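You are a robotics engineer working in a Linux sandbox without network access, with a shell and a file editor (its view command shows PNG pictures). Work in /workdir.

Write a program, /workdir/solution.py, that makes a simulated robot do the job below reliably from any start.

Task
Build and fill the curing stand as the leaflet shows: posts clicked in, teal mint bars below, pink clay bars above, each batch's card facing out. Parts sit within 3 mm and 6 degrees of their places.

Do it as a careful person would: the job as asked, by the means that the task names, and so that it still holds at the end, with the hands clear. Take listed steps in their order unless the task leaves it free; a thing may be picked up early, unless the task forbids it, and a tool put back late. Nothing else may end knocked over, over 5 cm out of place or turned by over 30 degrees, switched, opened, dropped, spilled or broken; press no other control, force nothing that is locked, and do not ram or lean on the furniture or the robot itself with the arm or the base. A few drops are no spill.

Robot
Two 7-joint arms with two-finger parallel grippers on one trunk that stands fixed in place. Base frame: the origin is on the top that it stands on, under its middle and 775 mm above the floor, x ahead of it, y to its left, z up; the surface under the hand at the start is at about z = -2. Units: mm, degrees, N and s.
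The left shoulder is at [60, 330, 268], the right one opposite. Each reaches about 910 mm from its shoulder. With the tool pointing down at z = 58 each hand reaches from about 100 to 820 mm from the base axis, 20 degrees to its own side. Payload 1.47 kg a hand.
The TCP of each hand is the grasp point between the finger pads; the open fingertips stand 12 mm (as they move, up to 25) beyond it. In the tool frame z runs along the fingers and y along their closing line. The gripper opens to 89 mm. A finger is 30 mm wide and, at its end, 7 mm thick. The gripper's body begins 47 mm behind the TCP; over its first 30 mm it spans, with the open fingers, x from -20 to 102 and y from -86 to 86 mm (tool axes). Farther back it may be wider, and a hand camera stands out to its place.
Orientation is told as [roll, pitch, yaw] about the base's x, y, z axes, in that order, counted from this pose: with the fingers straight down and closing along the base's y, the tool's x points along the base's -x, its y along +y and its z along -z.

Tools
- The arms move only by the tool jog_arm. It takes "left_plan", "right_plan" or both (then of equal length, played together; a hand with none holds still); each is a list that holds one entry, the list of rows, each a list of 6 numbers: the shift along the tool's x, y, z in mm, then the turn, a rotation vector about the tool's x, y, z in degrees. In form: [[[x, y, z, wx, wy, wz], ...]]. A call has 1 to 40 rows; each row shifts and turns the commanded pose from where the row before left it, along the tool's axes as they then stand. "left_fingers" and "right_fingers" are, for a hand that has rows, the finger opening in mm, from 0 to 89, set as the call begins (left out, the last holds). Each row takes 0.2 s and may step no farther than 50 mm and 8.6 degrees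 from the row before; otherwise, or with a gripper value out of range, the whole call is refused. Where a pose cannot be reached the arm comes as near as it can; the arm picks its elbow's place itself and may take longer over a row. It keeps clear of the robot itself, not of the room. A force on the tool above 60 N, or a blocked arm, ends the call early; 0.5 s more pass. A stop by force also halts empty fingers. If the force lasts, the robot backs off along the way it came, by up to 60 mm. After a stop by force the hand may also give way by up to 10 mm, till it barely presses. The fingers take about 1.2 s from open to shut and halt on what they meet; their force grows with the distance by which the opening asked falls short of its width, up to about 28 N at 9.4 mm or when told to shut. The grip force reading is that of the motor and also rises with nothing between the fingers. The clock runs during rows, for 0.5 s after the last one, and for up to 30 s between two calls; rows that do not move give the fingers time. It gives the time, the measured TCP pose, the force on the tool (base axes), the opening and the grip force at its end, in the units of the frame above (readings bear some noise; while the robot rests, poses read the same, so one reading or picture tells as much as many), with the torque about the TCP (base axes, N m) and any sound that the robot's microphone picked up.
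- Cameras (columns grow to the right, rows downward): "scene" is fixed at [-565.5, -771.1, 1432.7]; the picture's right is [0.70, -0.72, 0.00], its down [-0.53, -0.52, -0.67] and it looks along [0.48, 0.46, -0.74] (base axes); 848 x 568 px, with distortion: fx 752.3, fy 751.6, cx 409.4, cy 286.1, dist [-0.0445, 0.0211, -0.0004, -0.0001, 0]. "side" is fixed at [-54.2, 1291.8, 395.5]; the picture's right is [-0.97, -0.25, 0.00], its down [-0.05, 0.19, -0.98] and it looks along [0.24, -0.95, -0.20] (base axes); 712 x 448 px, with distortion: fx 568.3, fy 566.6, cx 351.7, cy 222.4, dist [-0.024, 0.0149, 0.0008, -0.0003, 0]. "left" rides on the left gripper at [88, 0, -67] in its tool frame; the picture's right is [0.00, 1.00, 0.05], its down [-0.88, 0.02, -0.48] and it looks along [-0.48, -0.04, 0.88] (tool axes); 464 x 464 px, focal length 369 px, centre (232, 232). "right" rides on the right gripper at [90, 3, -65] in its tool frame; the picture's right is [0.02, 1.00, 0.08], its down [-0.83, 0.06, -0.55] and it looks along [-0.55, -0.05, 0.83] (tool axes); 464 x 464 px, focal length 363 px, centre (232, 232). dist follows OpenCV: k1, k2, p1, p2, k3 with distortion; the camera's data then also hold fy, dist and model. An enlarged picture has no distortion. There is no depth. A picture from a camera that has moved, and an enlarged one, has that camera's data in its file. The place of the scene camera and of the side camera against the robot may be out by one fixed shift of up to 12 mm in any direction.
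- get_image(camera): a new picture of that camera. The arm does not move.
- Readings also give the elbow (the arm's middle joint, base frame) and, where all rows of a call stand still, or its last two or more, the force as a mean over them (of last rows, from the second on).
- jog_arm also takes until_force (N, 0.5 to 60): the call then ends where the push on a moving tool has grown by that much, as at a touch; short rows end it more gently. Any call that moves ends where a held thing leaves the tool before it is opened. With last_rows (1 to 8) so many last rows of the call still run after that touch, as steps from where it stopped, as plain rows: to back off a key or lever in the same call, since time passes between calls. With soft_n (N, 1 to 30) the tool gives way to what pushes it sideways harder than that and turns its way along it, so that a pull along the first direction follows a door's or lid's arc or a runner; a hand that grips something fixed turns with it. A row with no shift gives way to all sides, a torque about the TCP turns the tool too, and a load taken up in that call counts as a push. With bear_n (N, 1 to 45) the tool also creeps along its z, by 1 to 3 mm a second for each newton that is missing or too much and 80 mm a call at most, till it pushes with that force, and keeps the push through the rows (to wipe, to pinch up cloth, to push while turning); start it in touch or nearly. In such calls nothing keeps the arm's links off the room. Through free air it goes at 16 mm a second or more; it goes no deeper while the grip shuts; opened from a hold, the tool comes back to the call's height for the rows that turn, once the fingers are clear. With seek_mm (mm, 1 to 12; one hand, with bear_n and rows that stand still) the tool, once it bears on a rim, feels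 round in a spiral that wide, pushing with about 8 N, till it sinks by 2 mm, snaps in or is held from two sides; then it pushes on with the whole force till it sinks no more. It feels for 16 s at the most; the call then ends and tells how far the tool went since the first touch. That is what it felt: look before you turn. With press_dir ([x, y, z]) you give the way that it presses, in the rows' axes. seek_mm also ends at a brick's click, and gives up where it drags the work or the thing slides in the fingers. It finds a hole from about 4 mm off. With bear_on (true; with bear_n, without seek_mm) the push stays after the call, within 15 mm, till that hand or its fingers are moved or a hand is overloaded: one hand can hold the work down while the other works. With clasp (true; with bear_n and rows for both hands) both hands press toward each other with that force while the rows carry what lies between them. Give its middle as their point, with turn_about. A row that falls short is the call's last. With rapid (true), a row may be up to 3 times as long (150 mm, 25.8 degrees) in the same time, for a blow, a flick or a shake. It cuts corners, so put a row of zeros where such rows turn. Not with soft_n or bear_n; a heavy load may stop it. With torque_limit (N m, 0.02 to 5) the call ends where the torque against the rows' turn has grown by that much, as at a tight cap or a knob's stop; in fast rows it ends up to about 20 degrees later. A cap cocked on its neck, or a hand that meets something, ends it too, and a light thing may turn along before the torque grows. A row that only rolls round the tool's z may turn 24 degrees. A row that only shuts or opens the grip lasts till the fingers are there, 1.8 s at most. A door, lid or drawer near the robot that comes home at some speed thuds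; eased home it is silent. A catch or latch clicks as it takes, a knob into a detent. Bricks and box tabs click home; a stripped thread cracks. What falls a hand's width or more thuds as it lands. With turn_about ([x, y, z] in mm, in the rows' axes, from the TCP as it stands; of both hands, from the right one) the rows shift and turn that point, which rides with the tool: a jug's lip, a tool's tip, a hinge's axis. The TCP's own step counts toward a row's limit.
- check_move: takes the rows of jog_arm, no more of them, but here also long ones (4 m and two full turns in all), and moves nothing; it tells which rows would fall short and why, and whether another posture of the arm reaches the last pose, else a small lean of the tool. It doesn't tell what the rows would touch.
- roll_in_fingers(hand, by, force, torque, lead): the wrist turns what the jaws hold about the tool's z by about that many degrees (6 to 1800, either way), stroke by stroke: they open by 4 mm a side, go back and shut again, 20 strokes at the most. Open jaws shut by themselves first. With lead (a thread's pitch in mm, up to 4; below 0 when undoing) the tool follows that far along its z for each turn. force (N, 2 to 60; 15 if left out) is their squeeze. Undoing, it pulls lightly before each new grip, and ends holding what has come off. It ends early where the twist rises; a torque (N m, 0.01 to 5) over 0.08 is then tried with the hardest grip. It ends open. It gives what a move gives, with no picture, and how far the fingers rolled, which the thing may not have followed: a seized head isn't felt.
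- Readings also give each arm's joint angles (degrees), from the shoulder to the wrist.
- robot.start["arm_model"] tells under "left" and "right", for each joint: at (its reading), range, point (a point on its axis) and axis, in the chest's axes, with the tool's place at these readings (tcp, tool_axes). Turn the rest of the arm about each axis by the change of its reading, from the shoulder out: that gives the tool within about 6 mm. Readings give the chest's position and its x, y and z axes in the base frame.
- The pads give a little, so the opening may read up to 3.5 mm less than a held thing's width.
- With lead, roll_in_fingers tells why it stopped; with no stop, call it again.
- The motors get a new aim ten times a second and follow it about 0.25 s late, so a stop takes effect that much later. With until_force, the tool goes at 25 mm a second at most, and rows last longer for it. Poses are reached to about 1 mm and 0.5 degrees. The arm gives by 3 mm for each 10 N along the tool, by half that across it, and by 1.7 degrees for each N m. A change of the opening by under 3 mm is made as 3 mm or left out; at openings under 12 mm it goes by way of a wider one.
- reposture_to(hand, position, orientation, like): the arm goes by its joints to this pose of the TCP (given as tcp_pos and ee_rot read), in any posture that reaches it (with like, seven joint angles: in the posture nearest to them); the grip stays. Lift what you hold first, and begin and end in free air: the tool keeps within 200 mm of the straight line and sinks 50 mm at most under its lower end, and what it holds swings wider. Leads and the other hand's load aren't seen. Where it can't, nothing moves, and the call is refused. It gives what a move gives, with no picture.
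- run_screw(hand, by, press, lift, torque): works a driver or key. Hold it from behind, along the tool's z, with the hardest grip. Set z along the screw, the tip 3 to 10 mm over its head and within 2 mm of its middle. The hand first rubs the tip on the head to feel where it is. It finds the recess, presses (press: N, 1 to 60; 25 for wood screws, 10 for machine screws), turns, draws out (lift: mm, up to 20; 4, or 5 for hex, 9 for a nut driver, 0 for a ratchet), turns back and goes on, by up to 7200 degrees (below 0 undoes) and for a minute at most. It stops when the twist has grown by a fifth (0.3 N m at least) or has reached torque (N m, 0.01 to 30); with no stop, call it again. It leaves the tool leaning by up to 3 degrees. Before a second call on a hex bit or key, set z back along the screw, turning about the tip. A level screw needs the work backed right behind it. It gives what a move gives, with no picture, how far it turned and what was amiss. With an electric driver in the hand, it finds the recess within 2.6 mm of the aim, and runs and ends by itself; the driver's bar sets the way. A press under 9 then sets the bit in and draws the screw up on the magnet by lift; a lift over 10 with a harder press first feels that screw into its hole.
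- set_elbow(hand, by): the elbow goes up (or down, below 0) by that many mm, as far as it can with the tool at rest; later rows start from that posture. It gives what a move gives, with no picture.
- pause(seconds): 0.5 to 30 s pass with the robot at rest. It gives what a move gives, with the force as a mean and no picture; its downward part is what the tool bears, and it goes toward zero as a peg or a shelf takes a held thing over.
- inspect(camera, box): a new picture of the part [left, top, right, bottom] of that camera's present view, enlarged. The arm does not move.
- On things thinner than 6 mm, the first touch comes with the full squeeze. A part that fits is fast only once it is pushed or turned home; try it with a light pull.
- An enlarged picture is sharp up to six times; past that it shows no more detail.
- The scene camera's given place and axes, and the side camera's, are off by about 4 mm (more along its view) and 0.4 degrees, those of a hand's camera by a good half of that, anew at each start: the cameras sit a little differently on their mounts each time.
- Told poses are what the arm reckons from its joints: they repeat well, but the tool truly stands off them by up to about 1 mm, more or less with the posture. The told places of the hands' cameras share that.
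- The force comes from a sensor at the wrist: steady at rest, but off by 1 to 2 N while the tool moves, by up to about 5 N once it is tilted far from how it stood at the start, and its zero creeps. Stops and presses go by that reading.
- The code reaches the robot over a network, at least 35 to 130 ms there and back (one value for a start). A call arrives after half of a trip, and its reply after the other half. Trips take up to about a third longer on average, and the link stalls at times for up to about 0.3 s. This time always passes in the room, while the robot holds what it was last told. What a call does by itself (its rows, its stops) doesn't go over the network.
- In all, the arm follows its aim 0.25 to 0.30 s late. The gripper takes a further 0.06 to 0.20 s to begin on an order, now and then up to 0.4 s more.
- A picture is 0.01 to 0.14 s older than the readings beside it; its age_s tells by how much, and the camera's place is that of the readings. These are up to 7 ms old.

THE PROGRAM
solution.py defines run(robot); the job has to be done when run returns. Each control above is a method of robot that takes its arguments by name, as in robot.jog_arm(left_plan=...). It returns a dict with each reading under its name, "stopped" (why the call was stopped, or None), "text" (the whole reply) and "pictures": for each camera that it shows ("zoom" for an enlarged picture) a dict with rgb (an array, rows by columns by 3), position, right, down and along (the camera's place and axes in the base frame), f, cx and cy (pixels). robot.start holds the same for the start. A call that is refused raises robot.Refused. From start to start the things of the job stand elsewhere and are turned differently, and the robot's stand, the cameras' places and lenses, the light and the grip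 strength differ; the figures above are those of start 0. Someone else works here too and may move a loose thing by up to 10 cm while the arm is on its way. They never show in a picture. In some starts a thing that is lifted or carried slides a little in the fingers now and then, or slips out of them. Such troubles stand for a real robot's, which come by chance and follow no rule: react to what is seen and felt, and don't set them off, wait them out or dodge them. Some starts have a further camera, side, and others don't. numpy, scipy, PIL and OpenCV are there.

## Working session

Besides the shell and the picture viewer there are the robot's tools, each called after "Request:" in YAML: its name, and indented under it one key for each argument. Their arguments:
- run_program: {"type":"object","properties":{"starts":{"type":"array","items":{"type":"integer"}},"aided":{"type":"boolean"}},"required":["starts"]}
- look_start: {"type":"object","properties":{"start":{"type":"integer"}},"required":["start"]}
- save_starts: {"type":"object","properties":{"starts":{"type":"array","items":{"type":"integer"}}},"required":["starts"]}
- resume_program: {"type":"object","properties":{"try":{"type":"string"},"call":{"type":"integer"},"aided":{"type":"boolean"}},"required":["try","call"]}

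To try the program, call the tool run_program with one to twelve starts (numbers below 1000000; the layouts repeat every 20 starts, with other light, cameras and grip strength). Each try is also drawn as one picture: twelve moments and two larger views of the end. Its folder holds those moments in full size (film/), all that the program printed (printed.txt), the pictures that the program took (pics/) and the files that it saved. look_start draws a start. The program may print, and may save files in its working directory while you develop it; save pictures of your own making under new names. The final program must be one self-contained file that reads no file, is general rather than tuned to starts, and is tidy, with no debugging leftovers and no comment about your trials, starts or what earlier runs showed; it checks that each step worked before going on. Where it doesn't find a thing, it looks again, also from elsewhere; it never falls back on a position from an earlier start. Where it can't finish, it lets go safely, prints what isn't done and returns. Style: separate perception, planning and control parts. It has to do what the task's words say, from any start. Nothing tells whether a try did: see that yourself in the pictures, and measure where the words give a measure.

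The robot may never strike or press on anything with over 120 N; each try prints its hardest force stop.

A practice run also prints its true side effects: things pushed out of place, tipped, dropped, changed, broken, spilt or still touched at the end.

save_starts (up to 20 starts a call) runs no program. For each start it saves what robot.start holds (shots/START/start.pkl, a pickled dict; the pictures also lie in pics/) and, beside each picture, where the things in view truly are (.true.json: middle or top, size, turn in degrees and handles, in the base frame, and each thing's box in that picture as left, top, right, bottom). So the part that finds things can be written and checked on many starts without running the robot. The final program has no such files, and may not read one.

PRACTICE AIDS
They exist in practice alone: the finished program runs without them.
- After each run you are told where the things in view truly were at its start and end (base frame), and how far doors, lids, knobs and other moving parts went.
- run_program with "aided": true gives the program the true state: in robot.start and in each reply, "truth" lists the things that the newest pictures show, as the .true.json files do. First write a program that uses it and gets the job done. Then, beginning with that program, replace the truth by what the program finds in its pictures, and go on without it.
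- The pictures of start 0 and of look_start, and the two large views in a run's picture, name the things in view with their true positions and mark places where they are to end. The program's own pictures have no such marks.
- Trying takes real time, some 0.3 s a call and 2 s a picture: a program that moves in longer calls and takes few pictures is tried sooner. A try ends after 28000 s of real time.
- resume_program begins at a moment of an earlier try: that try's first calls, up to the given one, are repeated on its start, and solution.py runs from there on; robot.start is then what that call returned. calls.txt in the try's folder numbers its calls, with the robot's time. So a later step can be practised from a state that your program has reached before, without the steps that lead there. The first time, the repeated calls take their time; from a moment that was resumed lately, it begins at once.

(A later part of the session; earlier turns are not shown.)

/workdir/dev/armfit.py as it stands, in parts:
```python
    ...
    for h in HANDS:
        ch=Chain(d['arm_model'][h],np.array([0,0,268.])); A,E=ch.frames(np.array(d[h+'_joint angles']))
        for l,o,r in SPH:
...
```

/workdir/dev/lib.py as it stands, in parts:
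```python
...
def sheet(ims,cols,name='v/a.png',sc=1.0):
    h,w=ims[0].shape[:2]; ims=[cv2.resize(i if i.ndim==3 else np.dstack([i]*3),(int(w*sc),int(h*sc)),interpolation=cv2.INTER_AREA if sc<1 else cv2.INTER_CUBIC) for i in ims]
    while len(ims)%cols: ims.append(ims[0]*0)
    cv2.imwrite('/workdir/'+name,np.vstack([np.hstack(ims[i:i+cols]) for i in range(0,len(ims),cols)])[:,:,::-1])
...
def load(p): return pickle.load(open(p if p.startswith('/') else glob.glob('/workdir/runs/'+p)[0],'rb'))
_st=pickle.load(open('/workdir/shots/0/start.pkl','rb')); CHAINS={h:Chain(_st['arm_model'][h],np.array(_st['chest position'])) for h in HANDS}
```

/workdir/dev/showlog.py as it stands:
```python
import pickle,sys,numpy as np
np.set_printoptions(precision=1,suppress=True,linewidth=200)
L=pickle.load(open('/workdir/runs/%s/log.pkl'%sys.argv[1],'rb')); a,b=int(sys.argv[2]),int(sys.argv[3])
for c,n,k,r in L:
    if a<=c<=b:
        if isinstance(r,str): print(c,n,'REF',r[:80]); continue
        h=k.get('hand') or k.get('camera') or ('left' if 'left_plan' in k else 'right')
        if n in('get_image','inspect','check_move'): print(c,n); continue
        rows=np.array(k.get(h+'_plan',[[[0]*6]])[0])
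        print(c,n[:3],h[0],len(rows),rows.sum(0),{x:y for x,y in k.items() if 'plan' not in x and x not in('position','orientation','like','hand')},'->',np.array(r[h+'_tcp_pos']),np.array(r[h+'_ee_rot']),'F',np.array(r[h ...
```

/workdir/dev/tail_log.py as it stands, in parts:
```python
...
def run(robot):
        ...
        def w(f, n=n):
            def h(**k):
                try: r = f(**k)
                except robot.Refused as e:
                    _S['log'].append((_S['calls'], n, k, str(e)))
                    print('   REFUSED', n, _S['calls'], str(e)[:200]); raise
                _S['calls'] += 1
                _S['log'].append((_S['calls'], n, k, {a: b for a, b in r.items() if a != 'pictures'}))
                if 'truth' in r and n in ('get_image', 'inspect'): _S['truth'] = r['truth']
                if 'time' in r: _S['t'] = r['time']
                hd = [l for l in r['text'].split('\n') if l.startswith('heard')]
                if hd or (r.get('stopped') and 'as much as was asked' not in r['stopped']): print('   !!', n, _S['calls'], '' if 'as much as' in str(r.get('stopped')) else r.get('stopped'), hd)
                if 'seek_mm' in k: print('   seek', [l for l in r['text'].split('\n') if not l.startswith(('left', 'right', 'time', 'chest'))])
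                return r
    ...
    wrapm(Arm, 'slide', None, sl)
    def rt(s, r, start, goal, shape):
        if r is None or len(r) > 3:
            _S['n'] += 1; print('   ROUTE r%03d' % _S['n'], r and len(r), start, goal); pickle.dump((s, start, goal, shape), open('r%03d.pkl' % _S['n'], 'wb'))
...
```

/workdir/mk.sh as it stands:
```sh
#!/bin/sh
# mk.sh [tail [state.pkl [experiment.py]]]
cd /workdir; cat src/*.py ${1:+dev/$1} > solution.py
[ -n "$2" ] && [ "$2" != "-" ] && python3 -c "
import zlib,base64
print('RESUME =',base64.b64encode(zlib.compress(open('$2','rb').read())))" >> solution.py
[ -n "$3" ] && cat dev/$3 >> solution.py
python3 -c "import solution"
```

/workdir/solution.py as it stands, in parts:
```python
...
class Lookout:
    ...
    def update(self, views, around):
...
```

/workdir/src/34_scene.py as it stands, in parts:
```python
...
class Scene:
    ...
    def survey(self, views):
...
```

```bash
cd /workdir && sed -i 's/def rt(s, r, start, goal, shape):/def rt(s, r, start, goal, shape, *a):/' dev/tail_log.py && ./mk.sh tail_log.py && cat > dev/smoke.py <<'E'
# kinematic stand-in for the robot: checks that the first calls of solution.py run
import pickle,sys,os,numpy as np
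sys.path.insert(0,'/workdir'); os.makedirs('/tmp/smoke',exist_ok=True); os.chdir('/tmp/smoke')
import solution as S
from scipy.spatial.transform import Rotation
class R:
    class Refused(Exception): pass
    def __init__(s):
        s.start=pickle.load(open('/workdir/shots/0/start.pkl','rb')); s.r={k:v for k,v in s.start.items() if k!='pictures'}; s.r.update(text='',stopped=None)
    def get_image(s,camera): return dict(s.r,pictures={camera:s.start['pictures'][camera]})
    def inspect(s,camera,box): return dict(s.r,pictures={'zoom':s.start['pictures'][camera]})
    def jog_arm(s,**k): return s.r
    pause=check_move=set_elbow=jog_arm
    def reposture_to(s,hand,position,orientation,like):
        s.r.update({hand+'_tcp_pos':position,hand+'_ee_rot':orientation,hand+'_joint angles':like}); return s.r
S.run(R())
E
timeout 200 python3 dev/smoke.py | grep -v "^ *$" | tail -5 | cut -c1-200; python3 -m pyflakes --version
```

```text
   TROUBLE 32 the base is not in sight
Stopping: the base is not in sight.
Not done: 6 x mint bar, 1 x mint card, 4 x post, 1 x upper shelf, 6 x clay bar, 1 x clay card.
END t 0.0 real 1 cpu 1
python3.13: No module named pyflakes
```

Request:
run_program:
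  starts: [2,3,4,6,10,11,12]
  aided: true

```text
start 2: the program ran to its end; ended at 889 s after 492 calls; force stops 0; side effects: none; picture: runs/018_start2/film.png
truly, at the start (base frame, mm): upper shelf middle [247.0, 91.0, 4.0], turned -45.0 degrees; mint soap bar middle [638.0, -334.0, 23.0], turned 40.0 degrees; mint soap bar middle [588.0, 508.0, 23.0], turned 180.0 degrees; mint soap bar middle [308.0, 404.0, 23.0], turned -118.0 degrees; mint soap bar middle [203.0, 297.0, 23.0], turned 178.0 degrees; mint soap bar middle [496.0, -269.0, 23.0], turned -163.0 degrees; mint soap bar middle [326.0, 339.0, 23.0], turned -127.0 degrees; mint card middle [481.0, 434.0, 20.0], turned -86.0 degrees; clay soap bar middle [288.0, -133.0, 23.0], turned 135.0 degrees; clay soap bar middle [400.0, -277.0, 23.0], turned -51.0 degrees; clay soap bar middle [209.0, -332.0, 23.0], turned 99.0 degrees; clay soap bar middle [388.0, 523.0, 23.0], turned 114.0 degrees; clay soap bar middle [478.0, -389.0, 23.0], turned 51.0 degrees; clay soap bar middle [441.0, 285.0, 23.0], turned 71.0 degrees; clay card middle [530.0, -355.0, 20.0], turned -86.0 degrees; shelf post middle [544.0, 305.0, 62.0], turned -98.0 degrees
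truly, at the end (base frame, mm): upper shelf middle [487.0, 38.0, 128.0], turned -86.0 degrees; mint soap bar middle [502.0, -72.0, 51.0], turned -86.0 degrees; mint soap bar middle [488.0, 150.0, 51.0], turned -86.0 degrees; mint soap bar middle [491.0, 106.0, 51.0], turned 94.0 degrees; mint soap bar middle [497.0, 16.0, 51.0], turned 94.0 degrees; mint soap bar middle [499.0, -27.0, 51.0], turned 94.0 degrees; mint soap bar middle [494.0, 62.0, 51.0], turned -86.0 degrees; mint card middle [444.0, 36.0, 35.0], turned -86.0 degrees; clay soap bar middle [502.0, -73.0, 159.0], turned -87.0 degrees; clay soap bar middle [499.0, -28.0, 159.0], turned -86.0 degrees; clay soap bar middle [494.0, 61.0, 159.0], turned -87.0 degrees; clay soap bar middle [491.0, 105.0, 159.0], turned 94.0 degrees; clay soap bar middle [496.0, 16.0, 159.0], turned -87.0 degrees; clay soap bar middle [488.0, 150.0, 159.0], turned -86.0 degrees; clay card middle [446.0, 36.0, 143.0], turned -86.0 degrees; shelf post middle [516.0, 192.0, 72.0], turned 0.0 degrees

start 3: the program ran to its end; ended at 855 s after 495 calls; force stops 0; side effects: none; picture: runs/018_start3/film.png
truly, at the start (base frame, mm): upper shelf middle [181.0, -232.0, 1.0], turned -80.0 degrees; mint soap bar middle [202.0, -451.0, 18.0], turned 29.0 degrees; mint soap bar middle [313.0, -145.0, 18.0], turned -96.0 degrees; mint soap bar middle [387.0, -590.0, 18.0], turned -156.0 degrees; mint soap bar middle [339.0, -305.0, 18.0], turned 117.0 degrees; mint soap bar middle [491.0, 268.0, 18.0], turned -74.0 degrees; mint soap bar middle [451.0, 44.0, 18.0], turned -77.0 degrees; mint card middle [444.0, 220.0, 15.0], turned -85.0 degrees; clay soap bar middle [386.0, 135.0, 18.0], turned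 27.0 degrees; clay soap bar middle [601.0, -656.0, 18.0], turned 108.0 degrees; clay soap bar middle [331.0, -636.0, 18.0], turned 2.0 degrees; clay soap bar middle [347.0, 1.0, 18.0], turned -49.0 degrees; clay soap bar middle [213.0, 89.0, 18.0], turned 87.0 degrees; clay soap bar middle [305.0, -476.0, 18.0], turned -10.0 degrees; clay card middle [519.0, -571.0, 15.0], turned -85.0 degrees; shelf post middle [503.0, 72.0, 54.0], turned -85.0 degrees
truly, at the end (base frame, mm): upper shelf middle [465.0, -176.0, 114.0], turned -85.0 degrees; mint soap bar middle [482.0, -281.0, 44.0], turned 95.0 degrees; mint soap bar middle [474.0, -198.0, 44.0], turned -84.0 degrees; mint soap bar middle [471.0, -155.0, 44.0], turned -85.0 degrees; mint soap bar middle [477.0, -239.0, 44.0], turned -85.0 degrees; mint soap bar middle [461.0, -72.0, 44.0], turned 95.0 degrees; mint soap bar middle [466.0, -114.0, 44.0], turned -85.0 degrees; mint card middle [425.0, -181.0, 29.0], turned -84.0 degrees; clay soap bar middle [478.0, -238.0, 143.0], turned -85.0 degrees; clay soap bar middle [462.0, -72.0, 143.0], turned -85.0 degrees; clay soap bar middle [471.0, -154.0, 143.0], turned 95.0 degrees; clay soap bar middle [466.0, -112.0, 143.0], turned 95.0 degrees; clay soap bar middle [475.0, -196.0, 143.0], turned -85.0 degrees; clay soap bar middle [482.0, -280.0, 143.0], turned 95.0 degrees; clay card middle [425.0, -180.0, 129.0], turned -85.0 degrees; shelf post middle [457.0, -322.0, 64.0], turned -2.0 degrees

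start 4: the program ran to its end; ended at 1535 s after 1076 calls; force stops 0; side effects: none; picture: runs/018_start4/film.png
truly, at the start (base frame, mm): upper shelf middle [220.0, 89.0, 9.0], turned -71.0 degrees; mint soap bar middle [302.0, 381.0, 25.0], turned -36.0 degrees; mint soap bar middle [323.0, 490.0, 25.0], turned 91.0 degrees; mint soap bar middle [379.0, 428.0, 25.0], turned 2.0 degrees; mint soap bar middle [441.0, -45.0, 25.0], turned 83.0 degrees; mint soap bar middle [399.0, -335.0, 25.0], turned -58.0 degrees; mint soap bar middle [105.0, -189.0, 25.0], turned -7.0 degrees; mint card middle [439.0, 529.0, 23.0], turned -94.0 degrees; clay soap bar middle [569.0, 582.0, 25.0], turned -87.0 degrees; clay soap bar middle [237.0, 379.0, 25.0], turned -174.0 degrees; clay soap bar middle [243.0, -146.0, 25.0], turned -151.0 degrees; clay soap bar middle [507.0, -163.0, 25.0], turned 167.0 degrees; clay soap bar middle [325.0, -119.0, 25.0], turned 75.0 degrees; clay soap bar middle [547.0, 431.0, 25.0], turned 5.0 degrees; clay card middle [380.0, -226.0, 23.0], turned -94.0 degrees; shelf post middle [469.0, 382.0, 61.0], turned -94.0 degrees
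truly, at the end (base frame, mm): upper shelf middle [220.0, 89.0, 9.0], turned -71.0 degrees; mint soap bar middle [399.0, 133.0, 51.0], turned -95.0 degrees; mint soap bar middle [408.0, 247.0, 51.0], turned 86.0 degrees; mint soap bar middle [403.0, 172.0, 51.0], turned 86.0 degrees; mint soap bar middle [396.0, 95.0, 51.0], turned -95.0 degrees; mint soap bar middle [392.0, 58.0, 51.0], turned -94.0 degrees; mint soap bar middle [404.0, 209.0, 51.0], turned 86.0 degrees; mint card middle [410.0, 534.0, -1.0], turned -95.0 degrees; clay soap bar middle [569.0, 582.0, 25.0], turned -87.0 degrees; clay soap bar middle [237.0, 379.0, 25.0], turned -174.0 degrees; clay soap bar middle [243.0, -146.0, 25.0], turned -151.0 degrees; clay soap bar middle [507.0, -163.0, 25.0], turned 167.0 degrees; clay soap bar middle [325.0, -119.0, 25.0], turned 75.0 degrees; clay soap bar middle [547.0, 431.0, 25.0], turned 5.0 degrees; clay card middle [380.0, -226.0, 23.0], turned -94.0 degrees; shelf post middle [469.0, 382.0, 61.0], turned -94.0 degrees

start 6: the program ran to its end; ended at 1469 s after 950 calls; force stops 0; side effects: none; picture: runs/018_start6/film.png
truly, at the start (base frame, mm): upper shelf middle [196.0, 61.0, 2.0], turned 83.0 degrees; mint soap bar middle [349.0, -247.0, 19.0], turned -113.0 degrees; mint soap bar middle [205.0, 393.0, 19.0], turned -154.0 degrees; mint soap bar middle [333.0, 503.0, 19.0], turned 37.0 degrees; mint soap bar middle [212.0, 322.0, 19.0], turned -62.0 degrees; mint soap bar middle [369.0, 298.0, 19.0], turned -177.0 degrees; mint soap bar middle [88.0, 464.0, 19.0], turned -23.0 degrees; mint card middle [389.0, 454.0, 17.0], turned -90.0 degrees; clay soap bar middle [288.0, 270.0, 19.0], turned -66.0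 degrees; clay soap bar middle [503.0, -254.0, 19.0], turned 103.0 degrees; clay soap bar middle [290.0, -352.0, 19.0], turned 48.0 degrees; clay soap bar middle [153.0, -206.0, 19.0], turned -91.0 degrees; clay soap bar middle [460.0, -355.0, 19.0], turned 36.0 degrees; clay card middle [391.0, -324.0, 17.0], turned -90.0 degrees; shelf post middle [435.0, 306.0, 56.0], turned -90.0 degrees; shelf post middle [435.0, 369.0, 56.0], turned -90.0 degrees
truly, at the end (base frame, mm): upper shelf middle [373.0, 65.0, 119.0], turned -90.0 degrees; mint soap bar middle [380.0, -35.0, 46.0], turned -90.0 degrees; mint soap bar middle [379.0, 86.0, 46.0], turned -90.0 degrees; mint soap bar middle [379.0, 165.0, 46.0], turned -90.0 degrees; mint soap bar middle [381.0, 6.0, 46.0], turned 90.0 degrees; mint soap bar middle [380.0, 125.0, 46.0], turned -90.0 degrees; mint soap bar middle [381.0, 45.0, 46.0], turned 90.0 degrees; mint card middle [334.0, 66.0, 31.0], turned -90.0 degrees; clay soap bar middle [380.0, 125.0, 149.0], turned -90.0 degrees; clay soap bar middle [381.0, 85.0, 149.0], turned 90.0 degrees; clay soap bar middle [380.0, 5.0, 149.0], turned 90.0 degrees; clay soap bar middle [380.0, 165.0, 149.0], turned -90.0 degrees; clay soap bar middle [381.0, 44.0, 149.0], turned 90.0 degrees; clay soap bar middle [381.0, -35.0, 149.0], turned 90.0 degrees; clay card middle [336.0, 65.0, 134.0], turned -89.0 degrees; shelf post middle [353.0, -71.0, 67.0], turned 105.0 degrees

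start 10: the program ran to its end; ended at 998 s after 555 calls; force stops 0; side effects: none; picture: runs/018_start10/film.png
truly, at the start (base frame, mm): upper shelf middle [182.0, -74.0, 10.0], turned -71.0 degrees; mint soap bar middle [529.0, -258.0, 28.0], turned 23.0 degrees; mint soap bar middle [221.0, -307.0, 28.0], turned 84.0 degrees; mint soap bar middle [436.0, -366.0, 28.0], turned 161.0 degrees; mint soap bar middle [378.0, -203.0, 28.0], turned -1.0 degrees; mint soap bar middle [204.0, 317.0, 28.0], turned 76.0 degrees; mint soap bar middle [340.0, 58.0, 28.0], turned -151.0 degrees; mint card middle [467.0, 434.0, 25.0], turned -84.0 degrees; clay soap bar middle [708.0, 373.0, 28.0], turned 29.0 degrees; clay soap bar middle [381.0, -48.0, 28.0], turned 19.0 degrees; clay soap bar middle [552.0, -193.0, 28.0], turned 85.0 degrees; clay soap bar middle [319.0, 251.0, 28.0], turned 25.0 degrees; clay soap bar middle [402.0, 444.0, 28.0], turned -158.0 degrees; clay soap bar middle [42.0, 170.0, 28.0], turned 159.0 degrees; clay card middle [556.0, -420.0, 25.0], turned -84.0 degrees; shelf post middle [535.0, 275.0, 66.0], turned -84.0 degrees
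truly, at the end (base frame, mm): upper shelf middle [492.0, 5.0, 130.0], turned -84.0 degrees; mint soap bar middle [493.0, 74.0, 55.0], turned -84.0 degrees; mint soap bar middle [489.0, 120.0, 55.0], turned -84.0 degrees; mint soap bar middle [512.0, -108.0, 55.0], turned 96.0 degrees; mint soap bar middle [507.0, -63.0, 55.0], turned 96.0 degrees; mint soap bar middle [498.0, 29.0, 55.0], turned -84.0 degrees; mint soap bar middle [503.0, -17.0, 55.0], turned 96.0 degrees; mint card middle [448.0, 0.0, 40.0], turned -83.0 degrees; clay soap bar middle [498.0, 28.0, 160.0], turned 97.0 degrees; clay soap bar middle [504.0, -17.0, 160.0], turned 97.0 degrees; clay soap bar middle [508.0, -61.0, 160.0], turned 96.0 degrees; clay soap bar middle [493.0, 74.0, 160.0], turned 96.0 degrees; clay soap bar middle [488.0, 120.0, 160.0], turned -84.0 degrees; clay soap bar middle [513.0, -107.0, 160.0], turned 96.0 degrees; clay card middle [449.0, 0.0, 145.0], turned -84.0 degrees; shelf post middle [515.0, 164.0, 76.0], turned 18.0 degrees

start 11: the program ran to its end; ended at 962 s after 530 calls; force stops 0; side effects: none; picture: runs/018_start11/film.png
truly, at the start (base frame, mm): upper shelf middle [228.0, 114.0, 6.0], turned 57.0 degrees; mint soap bar middle [403.0, 718.0, 25.0], turned 165.0 degrees; mint soap bar middle [419.0, -79.0, 25.0], turned 46.0 degrees; mint soap bar middle [469.0, 394.0, 25.0], turned 107.0 degrees; mint soap bar middle [234.0, -169.0, 25.0], turned -81.0 degrees; mint soap bar middle [326.0, -93.0, 25.0], turned 93.0 degrees; mint soap bar middle [62.0, 511.0, 25.0], turned 12.0 degrees; mint card middle [445.0, 619.0, 22.0], turned -87.0 degrees; clay soap bar middle [631.0, -200.0, 25.0], turned 121.0 degrees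; clay soap bar middle [628.0, 703.0, 25.0], turned 41.0 degrees; clay soap bar middle [702.0, 445.0, 25.0], turned -20.0 degrees; clay soap bar middle [322.0, 530.0, 25.0], turned 168.0 degrees; clay soap bar middle [275.0, -261.0, 25.0], turned -146.0 degrees; clay soap bar middle [651.0, -87.0, 25.0], turned 105.0 degrees; clay card middle [494.0, -241.0, 22.0], turned -87.0 degrees; shelf post middle [485.0, 482.0, 66.0], turned -97.0 degrees
truly, at the end (base frame, mm): upper shelf middle [452.0, 189.0, 135.0], turned -87.0 degrees; mint soap bar middle [454.0, 301.0, 54.0], turned -87.0 degrees; mint soap bar middle [458.0, 211.0, 54.0], turned -86.0 degrees; mint soap bar middle [463.0, 121.0, 54.0], turned -87.0 degrees; mint soap bar middle [456.0, 255.0, 54.0], turned -86.0 degrees; mint soap bar middle [466.0, 77.0, 54.0], turned -87.0 degrees; mint card middle [408.0, 185.0, 38.0], turned -87.0 degrees; clay soap bar middle [466.0, 78.0, 167.0], turned -87.0 degrees; clay soap bar middle [458.0, 212.0, 167.0], turned -86.0 degrees; clay soap bar middle [463.0, 122.0, 167.0], turned 93.0 degrees; clay soap bar middle [453.0, 301.0, 167.0], turned 93.0 degrees; clay soap bar middle [457.0, 257.0, 167.0], turned 93.0 degrees; clay soap bar middle [462.0, 166.0, 167.0], turned 93.0 degrees; clay card middle [408.0, 187.0, 151.0], turned -87.0 degrees; shelf post middle [481.0, 343.0, 77.0], turned -37.0 degrees; shelf post middle [420.0, 339.0, 77.0], turned 160.0 degrees

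start 12: the program ran to its end; ended at 896 s after 531 calls; force stops 0; side effects: none; picture: runs/018_start12/film.png
truly, at the start (base frame, mm): upper shelf middle [278.0, -58.0, 4.0], turned -95.0 degrees; mint soap bar middle [605.0, -393.0, 21.0], turned -13.0 degrees; mint soap bar middle [619.0, 281.0, 21.0], turned -110.0 degrees; mint soap bar middle [155.0, -56.0, 21.0], turned 77.0 degrees; mint soap bar middle [407.0, 414.0, 21.0], turned -179.0 degrees; mint soap bar middle [287.0, 285.0, 21.0], turned 73.0 degrees; mint soap bar middle [387.0, 293.0, 21.0], turned -94.0 degrees; mint card middle [489.0, 310.0, 18.0], turned -97.0 degrees; clay soap bar middle [649.0, -281.0, 21.0], turned -109.0 degrees; clay soap bar middle [425.0, 181.0, 21.0], turned 121.0 degrees; clay soap bar middle [346.0, -142.0, 21.0], turned -7.0 degrees; clay soap bar middle [365.0, 203.0, 21.0], turned 166.0 degrees; clay soap bar middle [242.0, -397.0, 21.0], turned 46.0 degrees; clay soap bar middle [421.0, -532.0, 21.0], turned 43.0 degrees; clay card middle [401.0, -456.0, 18.0], turned -97.0 degrees; shelf post middle [514.0, 158.0, 57.0], turned -97.0 degrees
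truly, at the end (base frame, mm): upper shelf middle [428.0, -72.0, 118.0], turned -96.0 degrees; mint soap bar middle [424.0, -174.0, 47.0], turned -97.0 degrees; mint soap bar middle [437.0, -52.0, 47.0], turned 84.0 degrees; mint soap bar middle [434.0, -93.0, 47.0], turned 84.0 degrees; mint soap bar middle [442.0, -11.0, 47.0], turned -97.0 degrees; mint soap bar middle [429.0, -134.0, 47.0], turned -97.0 degrees; mint soap bar middle [448.0, 30.0, 47.0], turned 83.0 degrees; mint card middle [389.0, -67.0, 32.0], turned -96.0 degrees; clay soap bar middle [424.0, -174.0, 147.0], turned -96.0 degrees; clay soap bar middle [442.0, -12.0, 147.0], turned 84.0 degrees; clay soap bar middle [429.0, -133.0, 147.0], turned 84.0 degrees; clay soap bar middle [447.0, 29.0, 147.0], turned -96.0 degrees; clay soap bar middle [439.0, -52.0, 147.0], turned -96.0 degrees; clay soap bar middle [434.0, -94.0, 147.0], turned 84.0 degrees; clay card middle [389.0, -67.0, 132.0], turned -97.0 degrees; shelf post middle [479.0, 64.0, 67.0], turned 125.0 degrees
```

```bash
cd /workdir && python3 dev/sum.py 018 | grep -v " update " | awk '{k=$0; gsub(/[0-9]+/,"",k); if($1=="==") delete c; if(c[k]++<3) print}' | cut -c1-170 | head -120
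```

```text
== 018_start2
TAKE mint bar right [203. 298. 24.] w71 slant 10 cost 7.9 call 171
 REFUSED reposture_to 172 it found no way there; nothing moved
 REFUSED reposture_to 173 it found no way there; nothing moved
 REFUSED reposture_to 174 it found no way there; nothing moved
TAKE post right [ 567. -221. 106.] w16 slant 0 cost 1.2 call 271
 seek ['the right tool went since the first touch: [-0.2, 0.3, -2.6]']
TAKE upper shelf right [252. 97. -7.] w24 slant 0 cost 2.2 call 332
 fit55 put upper shelf 1 0.85 [-1.7 0.6 1.9 0. 1.1 0.1] err [0.8 2.4 1.5] tilt 0
 OFF set_down 347 [ 0.6 -0.2 -4.7 -0. 0.5 -0.2] [ 37.5 28.7 1.6 91.9 -1.6 59.8 -53.9] [-1.8 2. 2.4]
TAKE clay card right [ 530. -354. -2.] w2 slant 1 cost 3.6 call 449
 fit78 leave clay card 1 0.80 [-2. 2. -0.2 0.4 -0. -5. ] err [-0.4 1.6 0.1] tilt 5
The stand is built and filled.
END t 888.8 real 817 cpu 45
== 018_start3
TAKE mint bar right [ 313. -145. 18.] w67 slant 0 cost 0.1 call 110
 OFF set_down 125 [-0.7 -0.6 -3.7 -0.1 0.2 0. ] [ 20.1 9.5 -2.6 136.3 3.1 33.8 99.5] [-3.1 -0.2 6.3]
TAKE upper shelf left [ 188. -230. -10.] w23 slant 0 cost 3.8 call 310
 fit54 put upper shelf 1 0.65 [ 0.2 0.2 0.9 -0.5 -0.2 0.1] err [-6.6 69.9 1.4] tilt 0
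 seat True [ 0.4 -0.6 4.2 -0.3 0.4 -0.1] F [-0.3 0.4 0.4]
 fit55 leave upper shelf 1 0.32 [-4.5 2.4 -3.3 -0.1 -0.2 -1.6] err [-4.8 72.6 -6.3] tilt 14
 searched 4 [ 471.8 -176.6 30.5] False missing {'upper shelf': 1}
TAKE clay bar right [ 304. -475. 18.] w24 slant 0 cost 0.7 call 389
 OFF set_down 403 [ 0.3 0.6 -4.3 0. 0.1 0.1] [ 5.3 -3.5 1.3 131. 0.1 53.9 1.3] [-3. 0.6 8.9]
The stand is built and filled.
END t 855.2 real 803 cpu 48
== 018_start4
TAKE mint card left [438. 528. 3.] w2 slant 4 cost 3.5 call 190
 fit23 take mint card 1 0.81 [-4.4 0.8 0.1 3.5 -0. 0.3] err [0.4 3.7 0.1] tilt 0
 seat False [ 2.4 -1.8 -13. 0.3 -5.8 -0.1] F [0.4 0.1 0.1]
 OFF seat_card 246 [-0.4 3. 0.5 0.1 -0.3 -0.1] [ 29.4 -9.6 -1.9 155.2 10. 32.8 104.6] [-0.4 -0.2 0.4]
 seat False [ 2.3 -1.8 -13.4 0.2 -6.3 -0.1] F [ 0.3 -0.5 0.6]
 seat False [ 2.1 -1.6 -13.6 0.1 -5.9 0.1] F [ 0.5 -0.3 0.6]
 seat False [ 2.1 -2.1 -13.7 -0.1 -6.1 0.1] F [0.5 0. 0.3]
 fit28 put mint card 1 0.73 [ 0.1 0.1 0.2 0. -0.1 0. ] err [-0.2 2.4 1.8] tilt 1
 seat False [ 2.4 -2.3 -13.5 -0. -5.9 0.1] F [ 0.5 -0.3 0.5]
 fit29 put mint card 1 0.73 [-0.2 -0. 0.2 -0. -0. 0. ] err [-0.1 2.6 2.3] tilt 1
 seat False [ 2.7 -2.1 -13.8 -0.1 -6.1 0. ] F [ 0.1 -0.3 0.2]
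 fit30 put mint card 1 0.73 [-0.1 0.1 0.1 0. -0. 0. ] err [-0.7 2.5 2.6] tilt 1
TAKE mint card left [440. 530. 3.] w2 slant 0 cost 3.3 call 371
 seat False [ -2.2 -1.4 -13. 0.1 5.9 -0.1] F [-0.1 -0.1 0.6]
 seat False [ -2.3 -1.4 -13.2 -0.1 6.1 -0.1] F [ 0.5 -0.2 0.2]
 seat False [ -2.4 -1.7 -13.4 -0.1 6. -0.1] F [0. 0. 0.1]
 seat False [ -2.7 -2.2 -13.9 -0. 6. -0.1] F [ 0.3 -0.4 0.2]
 seat False [ -2.3 -1.9 -12.8 0.1 6. -0.1] F [ 0.2 -0.7 0.1]
 fit39 leave mint card 1 0.72 [-2.5 1.7 -0.2 3. -0.1 -6.9] err [2.4 3.6 0.7] tilt 2
TAKE mint card left [443. 532. 4.] w2 slant 4 cost 3.6 call 546
 fit40 take mint card 1 0.80 [-0.6 -2.1 0.3 0.3 0.5 6.8] err [0.2 4.4 0.9] tilt 2
 seat False [ -2.6 2.2 -11. 0.1 5.8 -0. ] F [ 0. -0.2 0.5]
 seat False [ -2.6 1.1 -10.4 0.1 5.9 0.1] F [ 0.2 -0.5 0. ]
 seat False [ -3. 1.2 -10.5 -0.1 6. -0. ] F [-0.1 -0.8 0.2]
 seat False [ -3.4 1.3 -10.7 0.1 5.9 0.2] F [ 0. -0.7 0.1]
 seat False [ -2.4 1.4 -10.7 0.3 5.8 0.2] F [ 0. -0.5 0. ]
 fit46 leave mint card 1 0.66 [ 3.7 -0.9 -0.2 -0.5 0. 0.1] err [19.2 -4.7 36.1] tilt 90
 fit47 take mint card 1 0.60 [-1.6 0.1 0.3 -1.1 0. 0.1] err [19.9 -3.2 36.2] tilt 90
 TROUBLE 684 the fingers did not get hold of the mint card
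 searched 4 [430.6 528.8 39. ] False missing {'mint card': 1}
 searched 4 [430.6 528.8 39. ] True missing {'mint card': 1}
 searched 10 None False missing {'mint card': 1}
 searched 10 None True missing {'mint card': 1}
 TROUBLE 733 a mint card is nowhere to be seen
 searched 4 [430.6 528.8 39. ] False missing {'mint card': 1}
 searched 4 [430.6 528.8 39. ] True missing {'mint card': 1}
 searched 10 None False missing {'mint card': 1}
 searched 10 None True missing {'mint card': 1}
 TROUBLE 783 a mint card is nowhere to be seen
 searched 4 [430.6 528.8 39. ] False missing {'mint card': 1}
 searched 4 [430.6 528.8 39. ] True missing {'mint card': 1}
 searched 10 None False missing {'mint card': 1}
 searched 10 None True missing {'mint card': 1}
 TROUBLE 833 a mint card is nowhere to be seen
Not done: 1 x mint card, 4 x post, 1 x upper shelf, 6 x clay bar, 1 x clay card.
END t 1534.5 real 1542 cpu 85
== 018_start6
TAKE mint card left [389. 455. -5.] w2 slant 0 cost 3.6 call 192
 seat False [ -2.6 -2.1 -13.9 -0.2 6.2 -0.1] F [-0.3 0.3 0.2]
 seat False [ 2.9 -1.5 -14.3 -0. -5.9 0.2] F [-0.4 -0.1 0.1]
 seat False [ 2.6 -2.2 -14.6 -0.1 -5.9 0. ] F [-0.4 -0.2 0.2]
 seat False [ 2. -1.6 -15. 0.1 -6. -0.1] F [-0.4 -0.3 0. ]
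 fit31 put mint card 1 0.77 [ 0.1 -0.2 0.3 -0.4 -0.1 0.2] err [-0.4 1.7 2.3] tilt 0
TAKE mint card left [390. 454. -4.] w2 slant 0 cost 3.6 call 320
 seat False [ -2.7 -1.8 -14.3 -0. 6.1 -0.2] F [-0.2 -0.1 0.3]
 seat False [ 2.6 -2.3 -14.6 -0.1 -5.8 -0.1] F [-0.2 -0.1 0.1]
 seat False [ 2.4 -1.7 -14.6 -0.1 -6. -0.1] F [-0.4 0.1 0. ]
 seat False [ 2.6 -1.8 -15.2 -0.1 -6. 0.2] F [-0.3 -0.1 0.2]
TAKE mint card left [388. 454. -4.] w2 slant 1 cost 4.4 call 477
 seat False [ -3.3 -1.5 -14.5 0.2 6. -0.2] F [-0.1 0.3 0.2]
 seat False [ -2.7 -1.9 -14.6 -0. 6. -0.1] F [ 0.2 0.4 -0.1]
 seat False [ 2.7 -2.3 -15. 0.1 -6. 0.1] F [ 0.2 0.1 -0.5]
 seat False [ 3.1 -1.7 -15.4 0. -6.2 -0.1] F [-0.3 0. 0. ]
 fit45 put mint card 1 0.77 [-0.1 -0.2 0.3 -0.1 -0.1 0. ] err [-0. 2.2 2.4] tilt 1
 seat False [ 2.2 -1.8 -13.6 0.1 -5.9 0.1] F [ 0.1 0.3 -0.1]
TAKE post right [ 436. -175. 98.] w14 slant 0 cost 1.4 call 703
 seek ['the right tool went since the first touch: [0.8, 0.0, -1.0]']
 OFF press_home 727 [ 2.9 -1.7 -20.7 -0. 0.6 0.2] [ 31.7 -0.8 5.2 131.5 -0.3 48.9 32.8] [-11.2 -8.1 38.3]
 OFF press_home 728 [-3.3 1.9 21.6 -0.1 -0.4 0.1] [ 31.3 -4.4 5.3 129.3 0.7 55.5 31.8] [0. 0.1 0. ]
TAKE clay card right [ 389. -324. -3.] w2 slant 0 cost 4.3 call 886
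 seat False [ -2.5 -1.2 -14.8 0. 6. 0.1] F [-0.1 0.2 0.9]
The stand is built and filled.
END t 1468.8 real 1610 cpu 59
== 018_start10
TAKE mint bar right [ 220. -307. 27.] w26 slant 20 cost 6.2 call 134
 OFF set_down 149 [-1. 0.1 -3.7 -0.1 0.1 -0.1] [ 52. 29.8 -2.5 107. -25.7 30.8 -115.2] [-2.5 -2.4 6.3]
TAKE mint bar right [ 528. -258. 27.] w73 slant 10 cost 3.9 call 152
 !! reposture_to 160 stopped (right hand): the held thing left the tool; the commanded pose is now the measured one ['heard: thud']
 TROUBLE 161 the mint bar slipped out of the fingers
TAKE mint bar right [ 495. -252. 11.] w73 slant 30 cost 10.8 call 193
 fit26 take clay bar 1 0.82 [ 2.4 -1.7 -0.6 -0. -0.1 -0.1] err [ 1.5 2.6 -1.5] tilt 0
TAKE post left [537. 321. 108.] w17 slant 0 cost 0.3 call 259
 !! jog_arm 275 stopped in row 3 (left hand): it sank and bears again, or is held from two sides; the commanded pose is now the measured one []
 seek ['the left tool went since the first touch: [0.5, 0.4, -10.7]', 'stopped in row 3 (left hand): it sank and bears again, or is held from two sides; the commanded pos
TAKE post left [534. 277. 108.] w17 slant 0 cost 0.4 call 283
 rack [ 0.2 1.6 0. 0. -0. 0.3] 0.74
 !! jog_arm 296 stopped in row 3 (left hand): it sank and bears again, or is held from two sides; the commanded pose is now the measured one []
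 seek ['the left tool went since the first touch: [-2.3, 0.8, -11.8]', 'stopped in row 3 (left hand): it sank and bears again, or is held from two sides; the commanded po
TAKE post right [ 590. -250. 107.] w17 slant 0 cost 1.1 call 304
 seek ['the right tool went since the first touch: [-0.6, -1.4, -12.0]', 'heard: snap', 'stopped in row 3 (right hand): it sank and bears again, or is held from two sides
TAKE clay bar right [ 42. 169. 28.] w73 slant 10 cost 4.4 call 440
 !! jog_arm 450 stopped in row 8 (right hand): the held thing left the tool; the commanded pose is now the measured one []
 TROUBLE 451 the clay bar slipped out of the fingers
```

```bash
cd /workdir && grep -A14 "TAKE mint card" runs/018_start6/printed.txt | head -15 | cut -c1-140; python3 dev/showlog.py 018_start6 199 222 16 | cut -c1-170; python3 dev/sum.py 018_start10 018_start11 018_start12 | grep -v " update " | tail -n +20 | cut -c1-170; grep SCENE runs/018_start*/printed.txt | cut -c1-250
```

```text
TAKE mint card left [389. 455.  -5.] w2 slant 0 cost 3.6 call 192 t 330.2 real 341
   fit26 take mint card 1 0.88 [-0.2  0.6  0.6  0.2  0.  -0.3] err [ 0.2  0.8 -0. ] tilt 0
   fit27 put mint card 1 0.77 [-0.5  0.1  0.   0.3 -0.1  0.1] err [-0.2  1.5  0.6] tilt 0
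   rack [ 0.1  0.1  0.   0.   0.  -0. ] 0.90
   touch seat_card rest [-0.4  0.2  7.4] F [-2.4  0.4  0.3] w 1.5
   touch seat_card rest [-0.3  0.3  7.6] F [-2.1  0.2  0.2] w 1.5
   touch seat_card rest [0.5 0.2 5.3] F [-0.2  0.   0. ] w 1.5
   touch seat_card rest [-1.1 -0.2  8.2] F [-4.3  0.3  1.8] w 1.5
   touch seat_card rest [0.3 0.6 5.3] F [-0.3  0.3  0.2] w 1.5
   seat False [ -2.6  -2.1 -13.9  -0.2   6.2  -0.1] F [-0.3  0.3  0.2]
   fit28 put mint card 1 0.76 [-0.1  0.1  0.3  0.1 -0.1  0.1] err [-0.3  1.6  0.3] tilt 0
   rack [ 0.1 -0.2  0.   0.   0.  -0. ] 0.89
   touch seat_card rest [-0.3 -0.5  0.3] F [-0.3  0.  -0.4] w 1.5
   touch seat_card rest [ 0.1 -0.5  5.2] F [-0.4 -0.2 -0.1] w 1.5
   touch seat_card rest [-0.  -1.   5.3] F [-0.3  0.1  0. ] w 1.5
199 jog l 2 [0. 0. 0. 0. 0. 0.] {'left_fingers': 0.0} -> [388.8 454.1  49.3] [ -0.1   0.  -89.8] F [-0.2  0.1 -0.4] w 1.5 
200 jog l 8 [  0.   0. -95.   0.   0.   0.] {} -> [389.4 454.1 144.4] [  0.    0.  -89.8] F [-0.3  0.  -0.6] w 1.5 
201 rep l 1 [0 0 0 0 0 0] {} -> [388.7 453.2 243.3] [ -0.1   0.  -89.8] F [-0.4  0.  -0.7] w 2.1 
202 rep l 1 [0 0 0 0 0 0] {} -> [335.5  65.6 157.3] [  0.    0.  -89.8] F [-0.3  0.1 -0.5] w 2.1 
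203 jog l 4 [ 0.1 -0.  40.   0.   0.   0. ] {} -> [334.8  65.3 117.8] [  0.    0.1 -89.8] F [-0.3  0.1 -0.5] w 1.5 
204 get_image
205 jog l 10 [-6.6 -3.6 38.1  0.3  6.1  0.2] {'until_force': 4} -> [331.7  62.1  79.5] [  0.    6.  -89.9] F [-0.4  0.2 -0.4] w 1.5 
206 jog l 2 [ 0.  4. -0. -0. -0. -0.] {'until_force': 8} -> [334.5  61.8  79.2] [ -0.1   6.1 -90. ] F [-3.  0.  1.] w 1.5 
207 jog l 2 [-0.2  0.2 -0.   0.   0.   0. ] {} -> [335.   61.8  80.1] [ -0.1   6.  -90. ] F [-3.5  0.   1.1] w 1.5 
208 jog l 6 [-0.8  0.   8.   0.   0.   0. ] {'until_force': 3} -> [334.8  61.5  78.4] [ -0.1   6.1 -90. ] F [-2.4  0.4  0.3] w 1.5 stopped in row 4
209 jog l 1 [ 0.3  0.7 -0.6  0.   0.   0. ] {'until_force': 8} -> [335.3  62.2  78.9] [ -0.1   6.  -90. ] F [-2.9 -0.2  0.8] w 1.5 
210 jog l 2 [-0.3  0.2 -0.   0.   0.   0. ] {} -> [336.   61.9  79.9] [ -0.1   6.  -90. ] F [-3.2  0.2  1. ] w 1.5 
211 jog l 2 [-0.2 -0.1 -0.   0.   0.   0. ] {} -> [336.   61.5  79.7] [ -0.1   6.1 -90. ] F [-4.6  0.8  1.9] w 1.5 
212 jog l 6 [-0.8  0.   8.   0.   0.   0. ] {'until_force': 3} -> [335.8  61.3  78.6] [ -0.1   6.  -89.9] F [-2.1  0.2  0.2] w 1.5 stopped in row 3
213 jog l 1 [ 0.6 -1.9 -0.3  0.   0.   0. ] {'until_force': 8} -> [334.6  62.4  78.9] [  0.    6.  -89.9] F [-0.9  0.1 -0.5] w 1.5 
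214 jog l 2 [-0.5 -0.4 -0.   0.   0.   0. ] {} -> [334.4  61.3  78.6] [  0.    6.  -89.9] F [-0.3  0.1 -0.4] w 1.5 
215 jog l 2 [ 0.1 -0.3  0.   0.   0.   0. ] {} -> [334.2  61.5  78.7] [  0.    6.  -89.9] F [-0.2  0.  -0.5] w 1.5 
216 jog l 6 [-0.8  0.   8.   0.   0.   0. ] {'until_force': 3} -> [334.   61.4  76.3] [  0.    6.  -89.9] F [-0.2  0.   0. ] w 1.5 stopped in row 4
217 jog l 2 [ 0.6  3.3 -2.7  0.   0.   0. ] {'until_force': 8} -> [336.1  62.   79.8] [ -0.1   6.1 -90. ] F [-3.3  0.1  1.1] w 1.5 
218 jog l 2 [-0.3  0.3 -0.   0.   0.   0. ] {} -> [336.4  61.4  79.7] [ -0.1   6.  -90. ] F [-4.3  0.1  1.9] w 1.5 
219 jog l 6 [-0.8  0.   8.   0.   0.   0. ] {'until_force': 3} -> [336.   61.1  79.2] [ -0.1   6.  -90. ] F [-4.3  0.3  1.8] w 1.5 stopped in row 3
220 jog l 2 [ 0.3 -3.9  0.3  0.   0.   0. ] {'until_force': 8} -> [334.   62.4  78.1] [  0.    6.  -89.9] F [-0.3  0.  -0.5] w 1.5 
221 jog l 2 [-0.5 -0.5 -0.   0.   0.   0. ] {} -> [332.9  61.6  78.9] [  0.    6.  -89.9] F [-0.3  0.1 -0.5] w 1.5 
222 jog l 6 [-0.8  0.   8.   0.   0.   0. ] {'until_force': 3} -> [333.   61.7  76.3] [  0.    6.1 -89.9] F [-0.3  0.3  0.2] w 1.5 stopped in row 4
 TROUBLE 451 the clay bar slipped out of the fingers
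The stand is built and filled.
END t 997.7 real 903 cpu 57
== 018_start11
TAKE mint bar right [420. -78. 25.] w71 slant 0 cost 0.8 call 94
 !! reposture_to 102 stopped (right hand): the held thing left the tool; the commanded pose is now the measured one ['heard: thud']
 TROUBLE 103 the mint bar slipped out of the fingers
TAKE mint bar left [ 61. 512. 24.] w25 slant 10 cost 11.8 call 203
 !! reposture_to 212 stopped (left hand): the held thing left the tool; the commanded pose is now the measured one ['heard: thud']
 TROUBLE 213 the mint bar slipped out of the fingers
TAKE post left [486. 484. 112.] w16 slant 0 cost 0.3 call 266
 !! jog_arm 279 stopped in row 3 (left hand): it sank and bears again, or is held from two sides; the commanded pose is now the measured one []
 seek ['the left tool went since the first touch: [0.6, -0.3, -12.2]', 'stopped in row 3 (left hand): it sank and bears again, or is held from two sides; the commanded po
TAKE post left [530. -72. 110.] w16 slant 0 cost 1.0 call 307
 fit38 take post 1 0.83 [-6.3 -2. 0.2 -0. -0. -0.5]
 !! jog_arm 320 stopped in row 3 (left hand): it sank and bears again, or is held from two sides; the commanded pose is now the measured one []
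 seek ['the left tool went since the first touch: [0.1, 0.5, -11.9]', 'stopped in row 3 (left hand): it sank and bears again, or is held from two sides; the commanded pos
TAKE post right [ 532. -150. 110.] w16 slant 0 cost 1.5 call 328
 fit42 take post 1 0.81 [ 5.7 3.2 -0.6 0. -0.1 -5.7]
 !! jog_arm 343 stopped in row 3 (right hand): it sank and bears again, or is held from two sides; the commanded pose is now the measured one []
 seek ['the right tool went since the first touch: [-0.5, -1.5, -12.1]', 'stopped in row 3 (right hand): it sank and bears again, or is held from two sides; the commanded
The stand is built and filled.
END t 961.5 real 846 cpu 46
== 018_start12
TAKE mint card left [488. 310. -3.] w2 slant 3 cost 3.8 call 193
 seat False [-0.4 0.2 -6.1 0.1 0.1 0. ] F [ 0.4 0.3 -0.7]
 seat False [-0.2 0.1 -6.6 0.1 0.3 -0.1] F [0.2 0.4 0.3]
TAKE post left [515. 153. 96.] w15 slant 0 cost 1.0 call 259
 OFF press_home 278 [ 3.2 1.3 -19.7 -0.1 0.7 0.1] [ 31. 10.2 1.5 118. -0.6 51.1 21.4] [-8.1 5.5 32. ]
 OFF press_home 279 [-2.7 -1.1 21.2 0.3 -0.7 0.1] [ 30.8 7.5 1.7 115.2 -0.3 58.1 21.2] [ 0.9 -0.4 -0.5]
TAKE post right [ 460. -314. 98.] w15 slant 0 cost 0.7 call 279
 OFF press_home 302 [ -1.7 -2.9 -20.1 0.6 0. -0. ] [ 15. -6. 1.8 137.5 0. 47.9 109.4] [-12.4 -4.3 40.3]
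 OFF press_home 303 [ 1.6 3.2 21. -0.5 -0.3 -0.1] [ 14.7 -9.7 1.7 134.9 0.9 55.2 108.4] [ 0.3 -0.2 0.3]
TAKE clay bar left [365. 203. 22.] w65 slant 0 cost 0.8 call 369
 rack [ 0.3 -1.5 0. 0. -0. -0.1] 0.69
TAKE clay bar left [425. 181. 21.] w65 slant 0 cost 0.3 call 386
 rack [ 0.7 -1.5 -0. 0. 0. -0.1] 0.61
TAKE clay bar right [ 242. -397. 21.] w65 slant 20 cost 8.6 call 437
 !! jog_arm 444 stopped in row 8 (right hand): the held thing left the tool; the commanded pose is now the measured one []
 TROUBLE 445 the clay bar slipped out of the fingers
TAKE clay bar right [ 231. -100. 21.] w65 slant 0 cost 1.1 call 477
 fit84 leave clay bar 1 0.72 [-1.7 0.9 -0.2 -0. 0.1 -0. ] err [ 1. -0.4 -0.5] tilt 180
The stand is built and filled.
END t 895.7 real 837 cpu 48
runs/018_start10/printed.txt:SCENE [1.038, 1.038, 1.047] [499.9   6.   13.2] [array([-0.8, -2.5, -5.1, -0. , -0.1,  0.3]), array([ 0.8, -1. , -0.1,  0.1,  0.1, -0.1])] 8 real 164
runs/018_start11/printed.txt:SCENE [1.019, 1.019, 1.129] [459.9 190.1   9.4] [array([-0.1,  0.2,  4. , -0.1, -0. , -0. ]), array([ 2.2, -1.7,  2.6,  0.1,  0. , -0. ])] 6 real 161
runs/018_start12/printed.txt:SCENE [0.935, 0.935, 0.995] [436.  -72.5   7.3] [array([-1.1, -2. ,  4.5,  0.1, -0.1,  0.1]), array([-0.3,  0.6,  3.1,  0. , -0.1, -0.2])] 5 real 151
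runs/018_start2/printed.txt:SCENE [1.01, 1.01, 1.081] [494.8  39.7   8.4] [array([-1.9, -0.1, -1.4, -0. ,  0.1, -0.1]), array([ 0.6, -1.6,  4.4,  0.1, -0.1, -0.2])] 6 real 151
runs/018_start3/printed.txt:SCENE [0.953, 0.953, 0.984] [ 471.8 -176.6    4.3] [array([ 1.3,  0.5, -3.6, -0.1, -0. , -0. ]), array([ 0.6, -2.5,  2.1, -0. , -0.2, -0.1])] 7 real 156
runs/018_start4/printed.txt:SCENE [0.865, 0.865, 0.963] [400.  151.8  12.5] [array([-0.9, -2.9,  4.4,  0. ,  0.3, -0.4]), array([-0.1, -0.4, -3.2, -0.1, -0.1, -0.1])] 7 real 165
runs/018_start6/printed.txt:SCENE [0.906, 0.906, 1.021] [380.1  65.7   4.5] [array([ 0.4, -1. , -2.2, -0. ,  0.1,  0. ]), array([-1.5, -1.1, -1.5,  0.1,  0.1, -0.1])] 6 real 172
```

```bash
cd /workdir && cat > /tmp/a.py <<'E'
exec(open('/workdir/dev/lib.py').read())
for s in (4,6,12,3,2,11,10):
    L=load('018_start%d/log.pkl'%s); S=load('018_start%d/survey.pkl'%s)[0]; d={}
    for c,n,k,r in L:
        if not isinstance(r,str):
            for t in r.get('truth') or []: d.setdefault(t['name'],t)
    print(s,S.scale,[(k[:9],np.round(np.array(v['size'])/S.scale,1).tolist()) for k,v in sorted(d.items())])
print(d['mint card'])
ims=[]
for f in ('018_start4/f023','018_start4/f024','018_start6/f027'):
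    ims.append(cv2.imread('runs/%s.jpg'%f)[:,:,::-1])
sheet(ims,3,'v/a.png',1.3)
E
python3 /tmp/a.py
```

```text
4 [0.86 0.86 0.96] [('clay card', [60.1, 2.3, 42.6]), ('clay soap', [25.4, 70.5, 56.0]), ('mint card', [60.1, 2.3, 42.6]), ('mint soap', [25.4, 70.5, 56.0]), ('shelf pos', [16.2, 16.2, 120.4]), ('upper she', [326.1, 100.6, 21.8])]
6 [0.91 0.91 1.02] [('clay card', [59.6, 2.2, 42.1]), ('clay soap', [25.4, 69.5, 55.8]), ('mint card', [59.6, 2.2, 42.1]), ('mint soap', [25.4, 69.5, 55.8]), ('shelf pos', [16.6, 16.6, 119.5]), ('upper she', [326.7, 100.4, 21.6])]
12 [0.94 0.94 0.99] [('clay card', [59.9, 2.1, 42.2]), ('clay soap', [24.6, 69.5, 55.3]), ('mint card', [59.9, 2.1, 42.2]), ('mint soap', [24.6, 69.5, 55.3]), ('shelf pos', [16.0, 16.0, 119.6]), ('upper she', [326.1, 100.5, 21.1])]
3 [0.95 0.95 0.98] [('clay card', [59.8, 2.1, 42.7]), ('clay soap', [25.2, 70.3, 55.9]), ('mint card', [59.8, 2.1, 42.7]), ('mint soap', [25.2, 70.3, 55.9]), ('shelf pos', [15.7, 15.7, 119.9]), ('upper she', [326.4, 99.7, 21.3])]
2 [1.01 1.01 1.08] [('clay card', [60.4, 2.0, 41.6]), ('clay soap', [24.7, 70.3, 55.5]), ('mint card', [60.4, 2.0, 41.6]), ('mint soap', [24.7, 70.3, 55.5]), ('shelf pos', [15.8, 15.8, 119.3]), ('upper she', [326.6, 100.0, 21.3])]
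11 [1.02 1.02 1.13] [('clay card', [59.8, 2.0, 41.6]), ('clay soap', [24.5, 69.7, 54.9]), ('mint card', [59.8, 2.0, 41.6]), ('mint soap', [24.5, 69.7, 54.9]), ('shelf pos', [15.7, 15.7, 118.7]), ('upper she', [325.7, 100.1, 21.3])]
10 [1.04 1.04 1.05] [('clay card', [59.7, 1.9, 42.0]), ('clay soap', [25.1, 70.3, 55.4]), ('mint card', [59.7, 1.9, 42.0]), ('mint soap', [25.1, 70.3, 55.4]), ('shelf pos', [16.4, 16.4, 119.3]), ('upper she', [325.7, 100.2, 21.0])]
{'name': 'mint card', 'centre': [467.0, 434.0, 25.0], 'size': [62.0, 2.0, 44.0], 'yaw': -84.0, 'tilt': 0, 'foot_top_z': [3.0, 47.0]}
```

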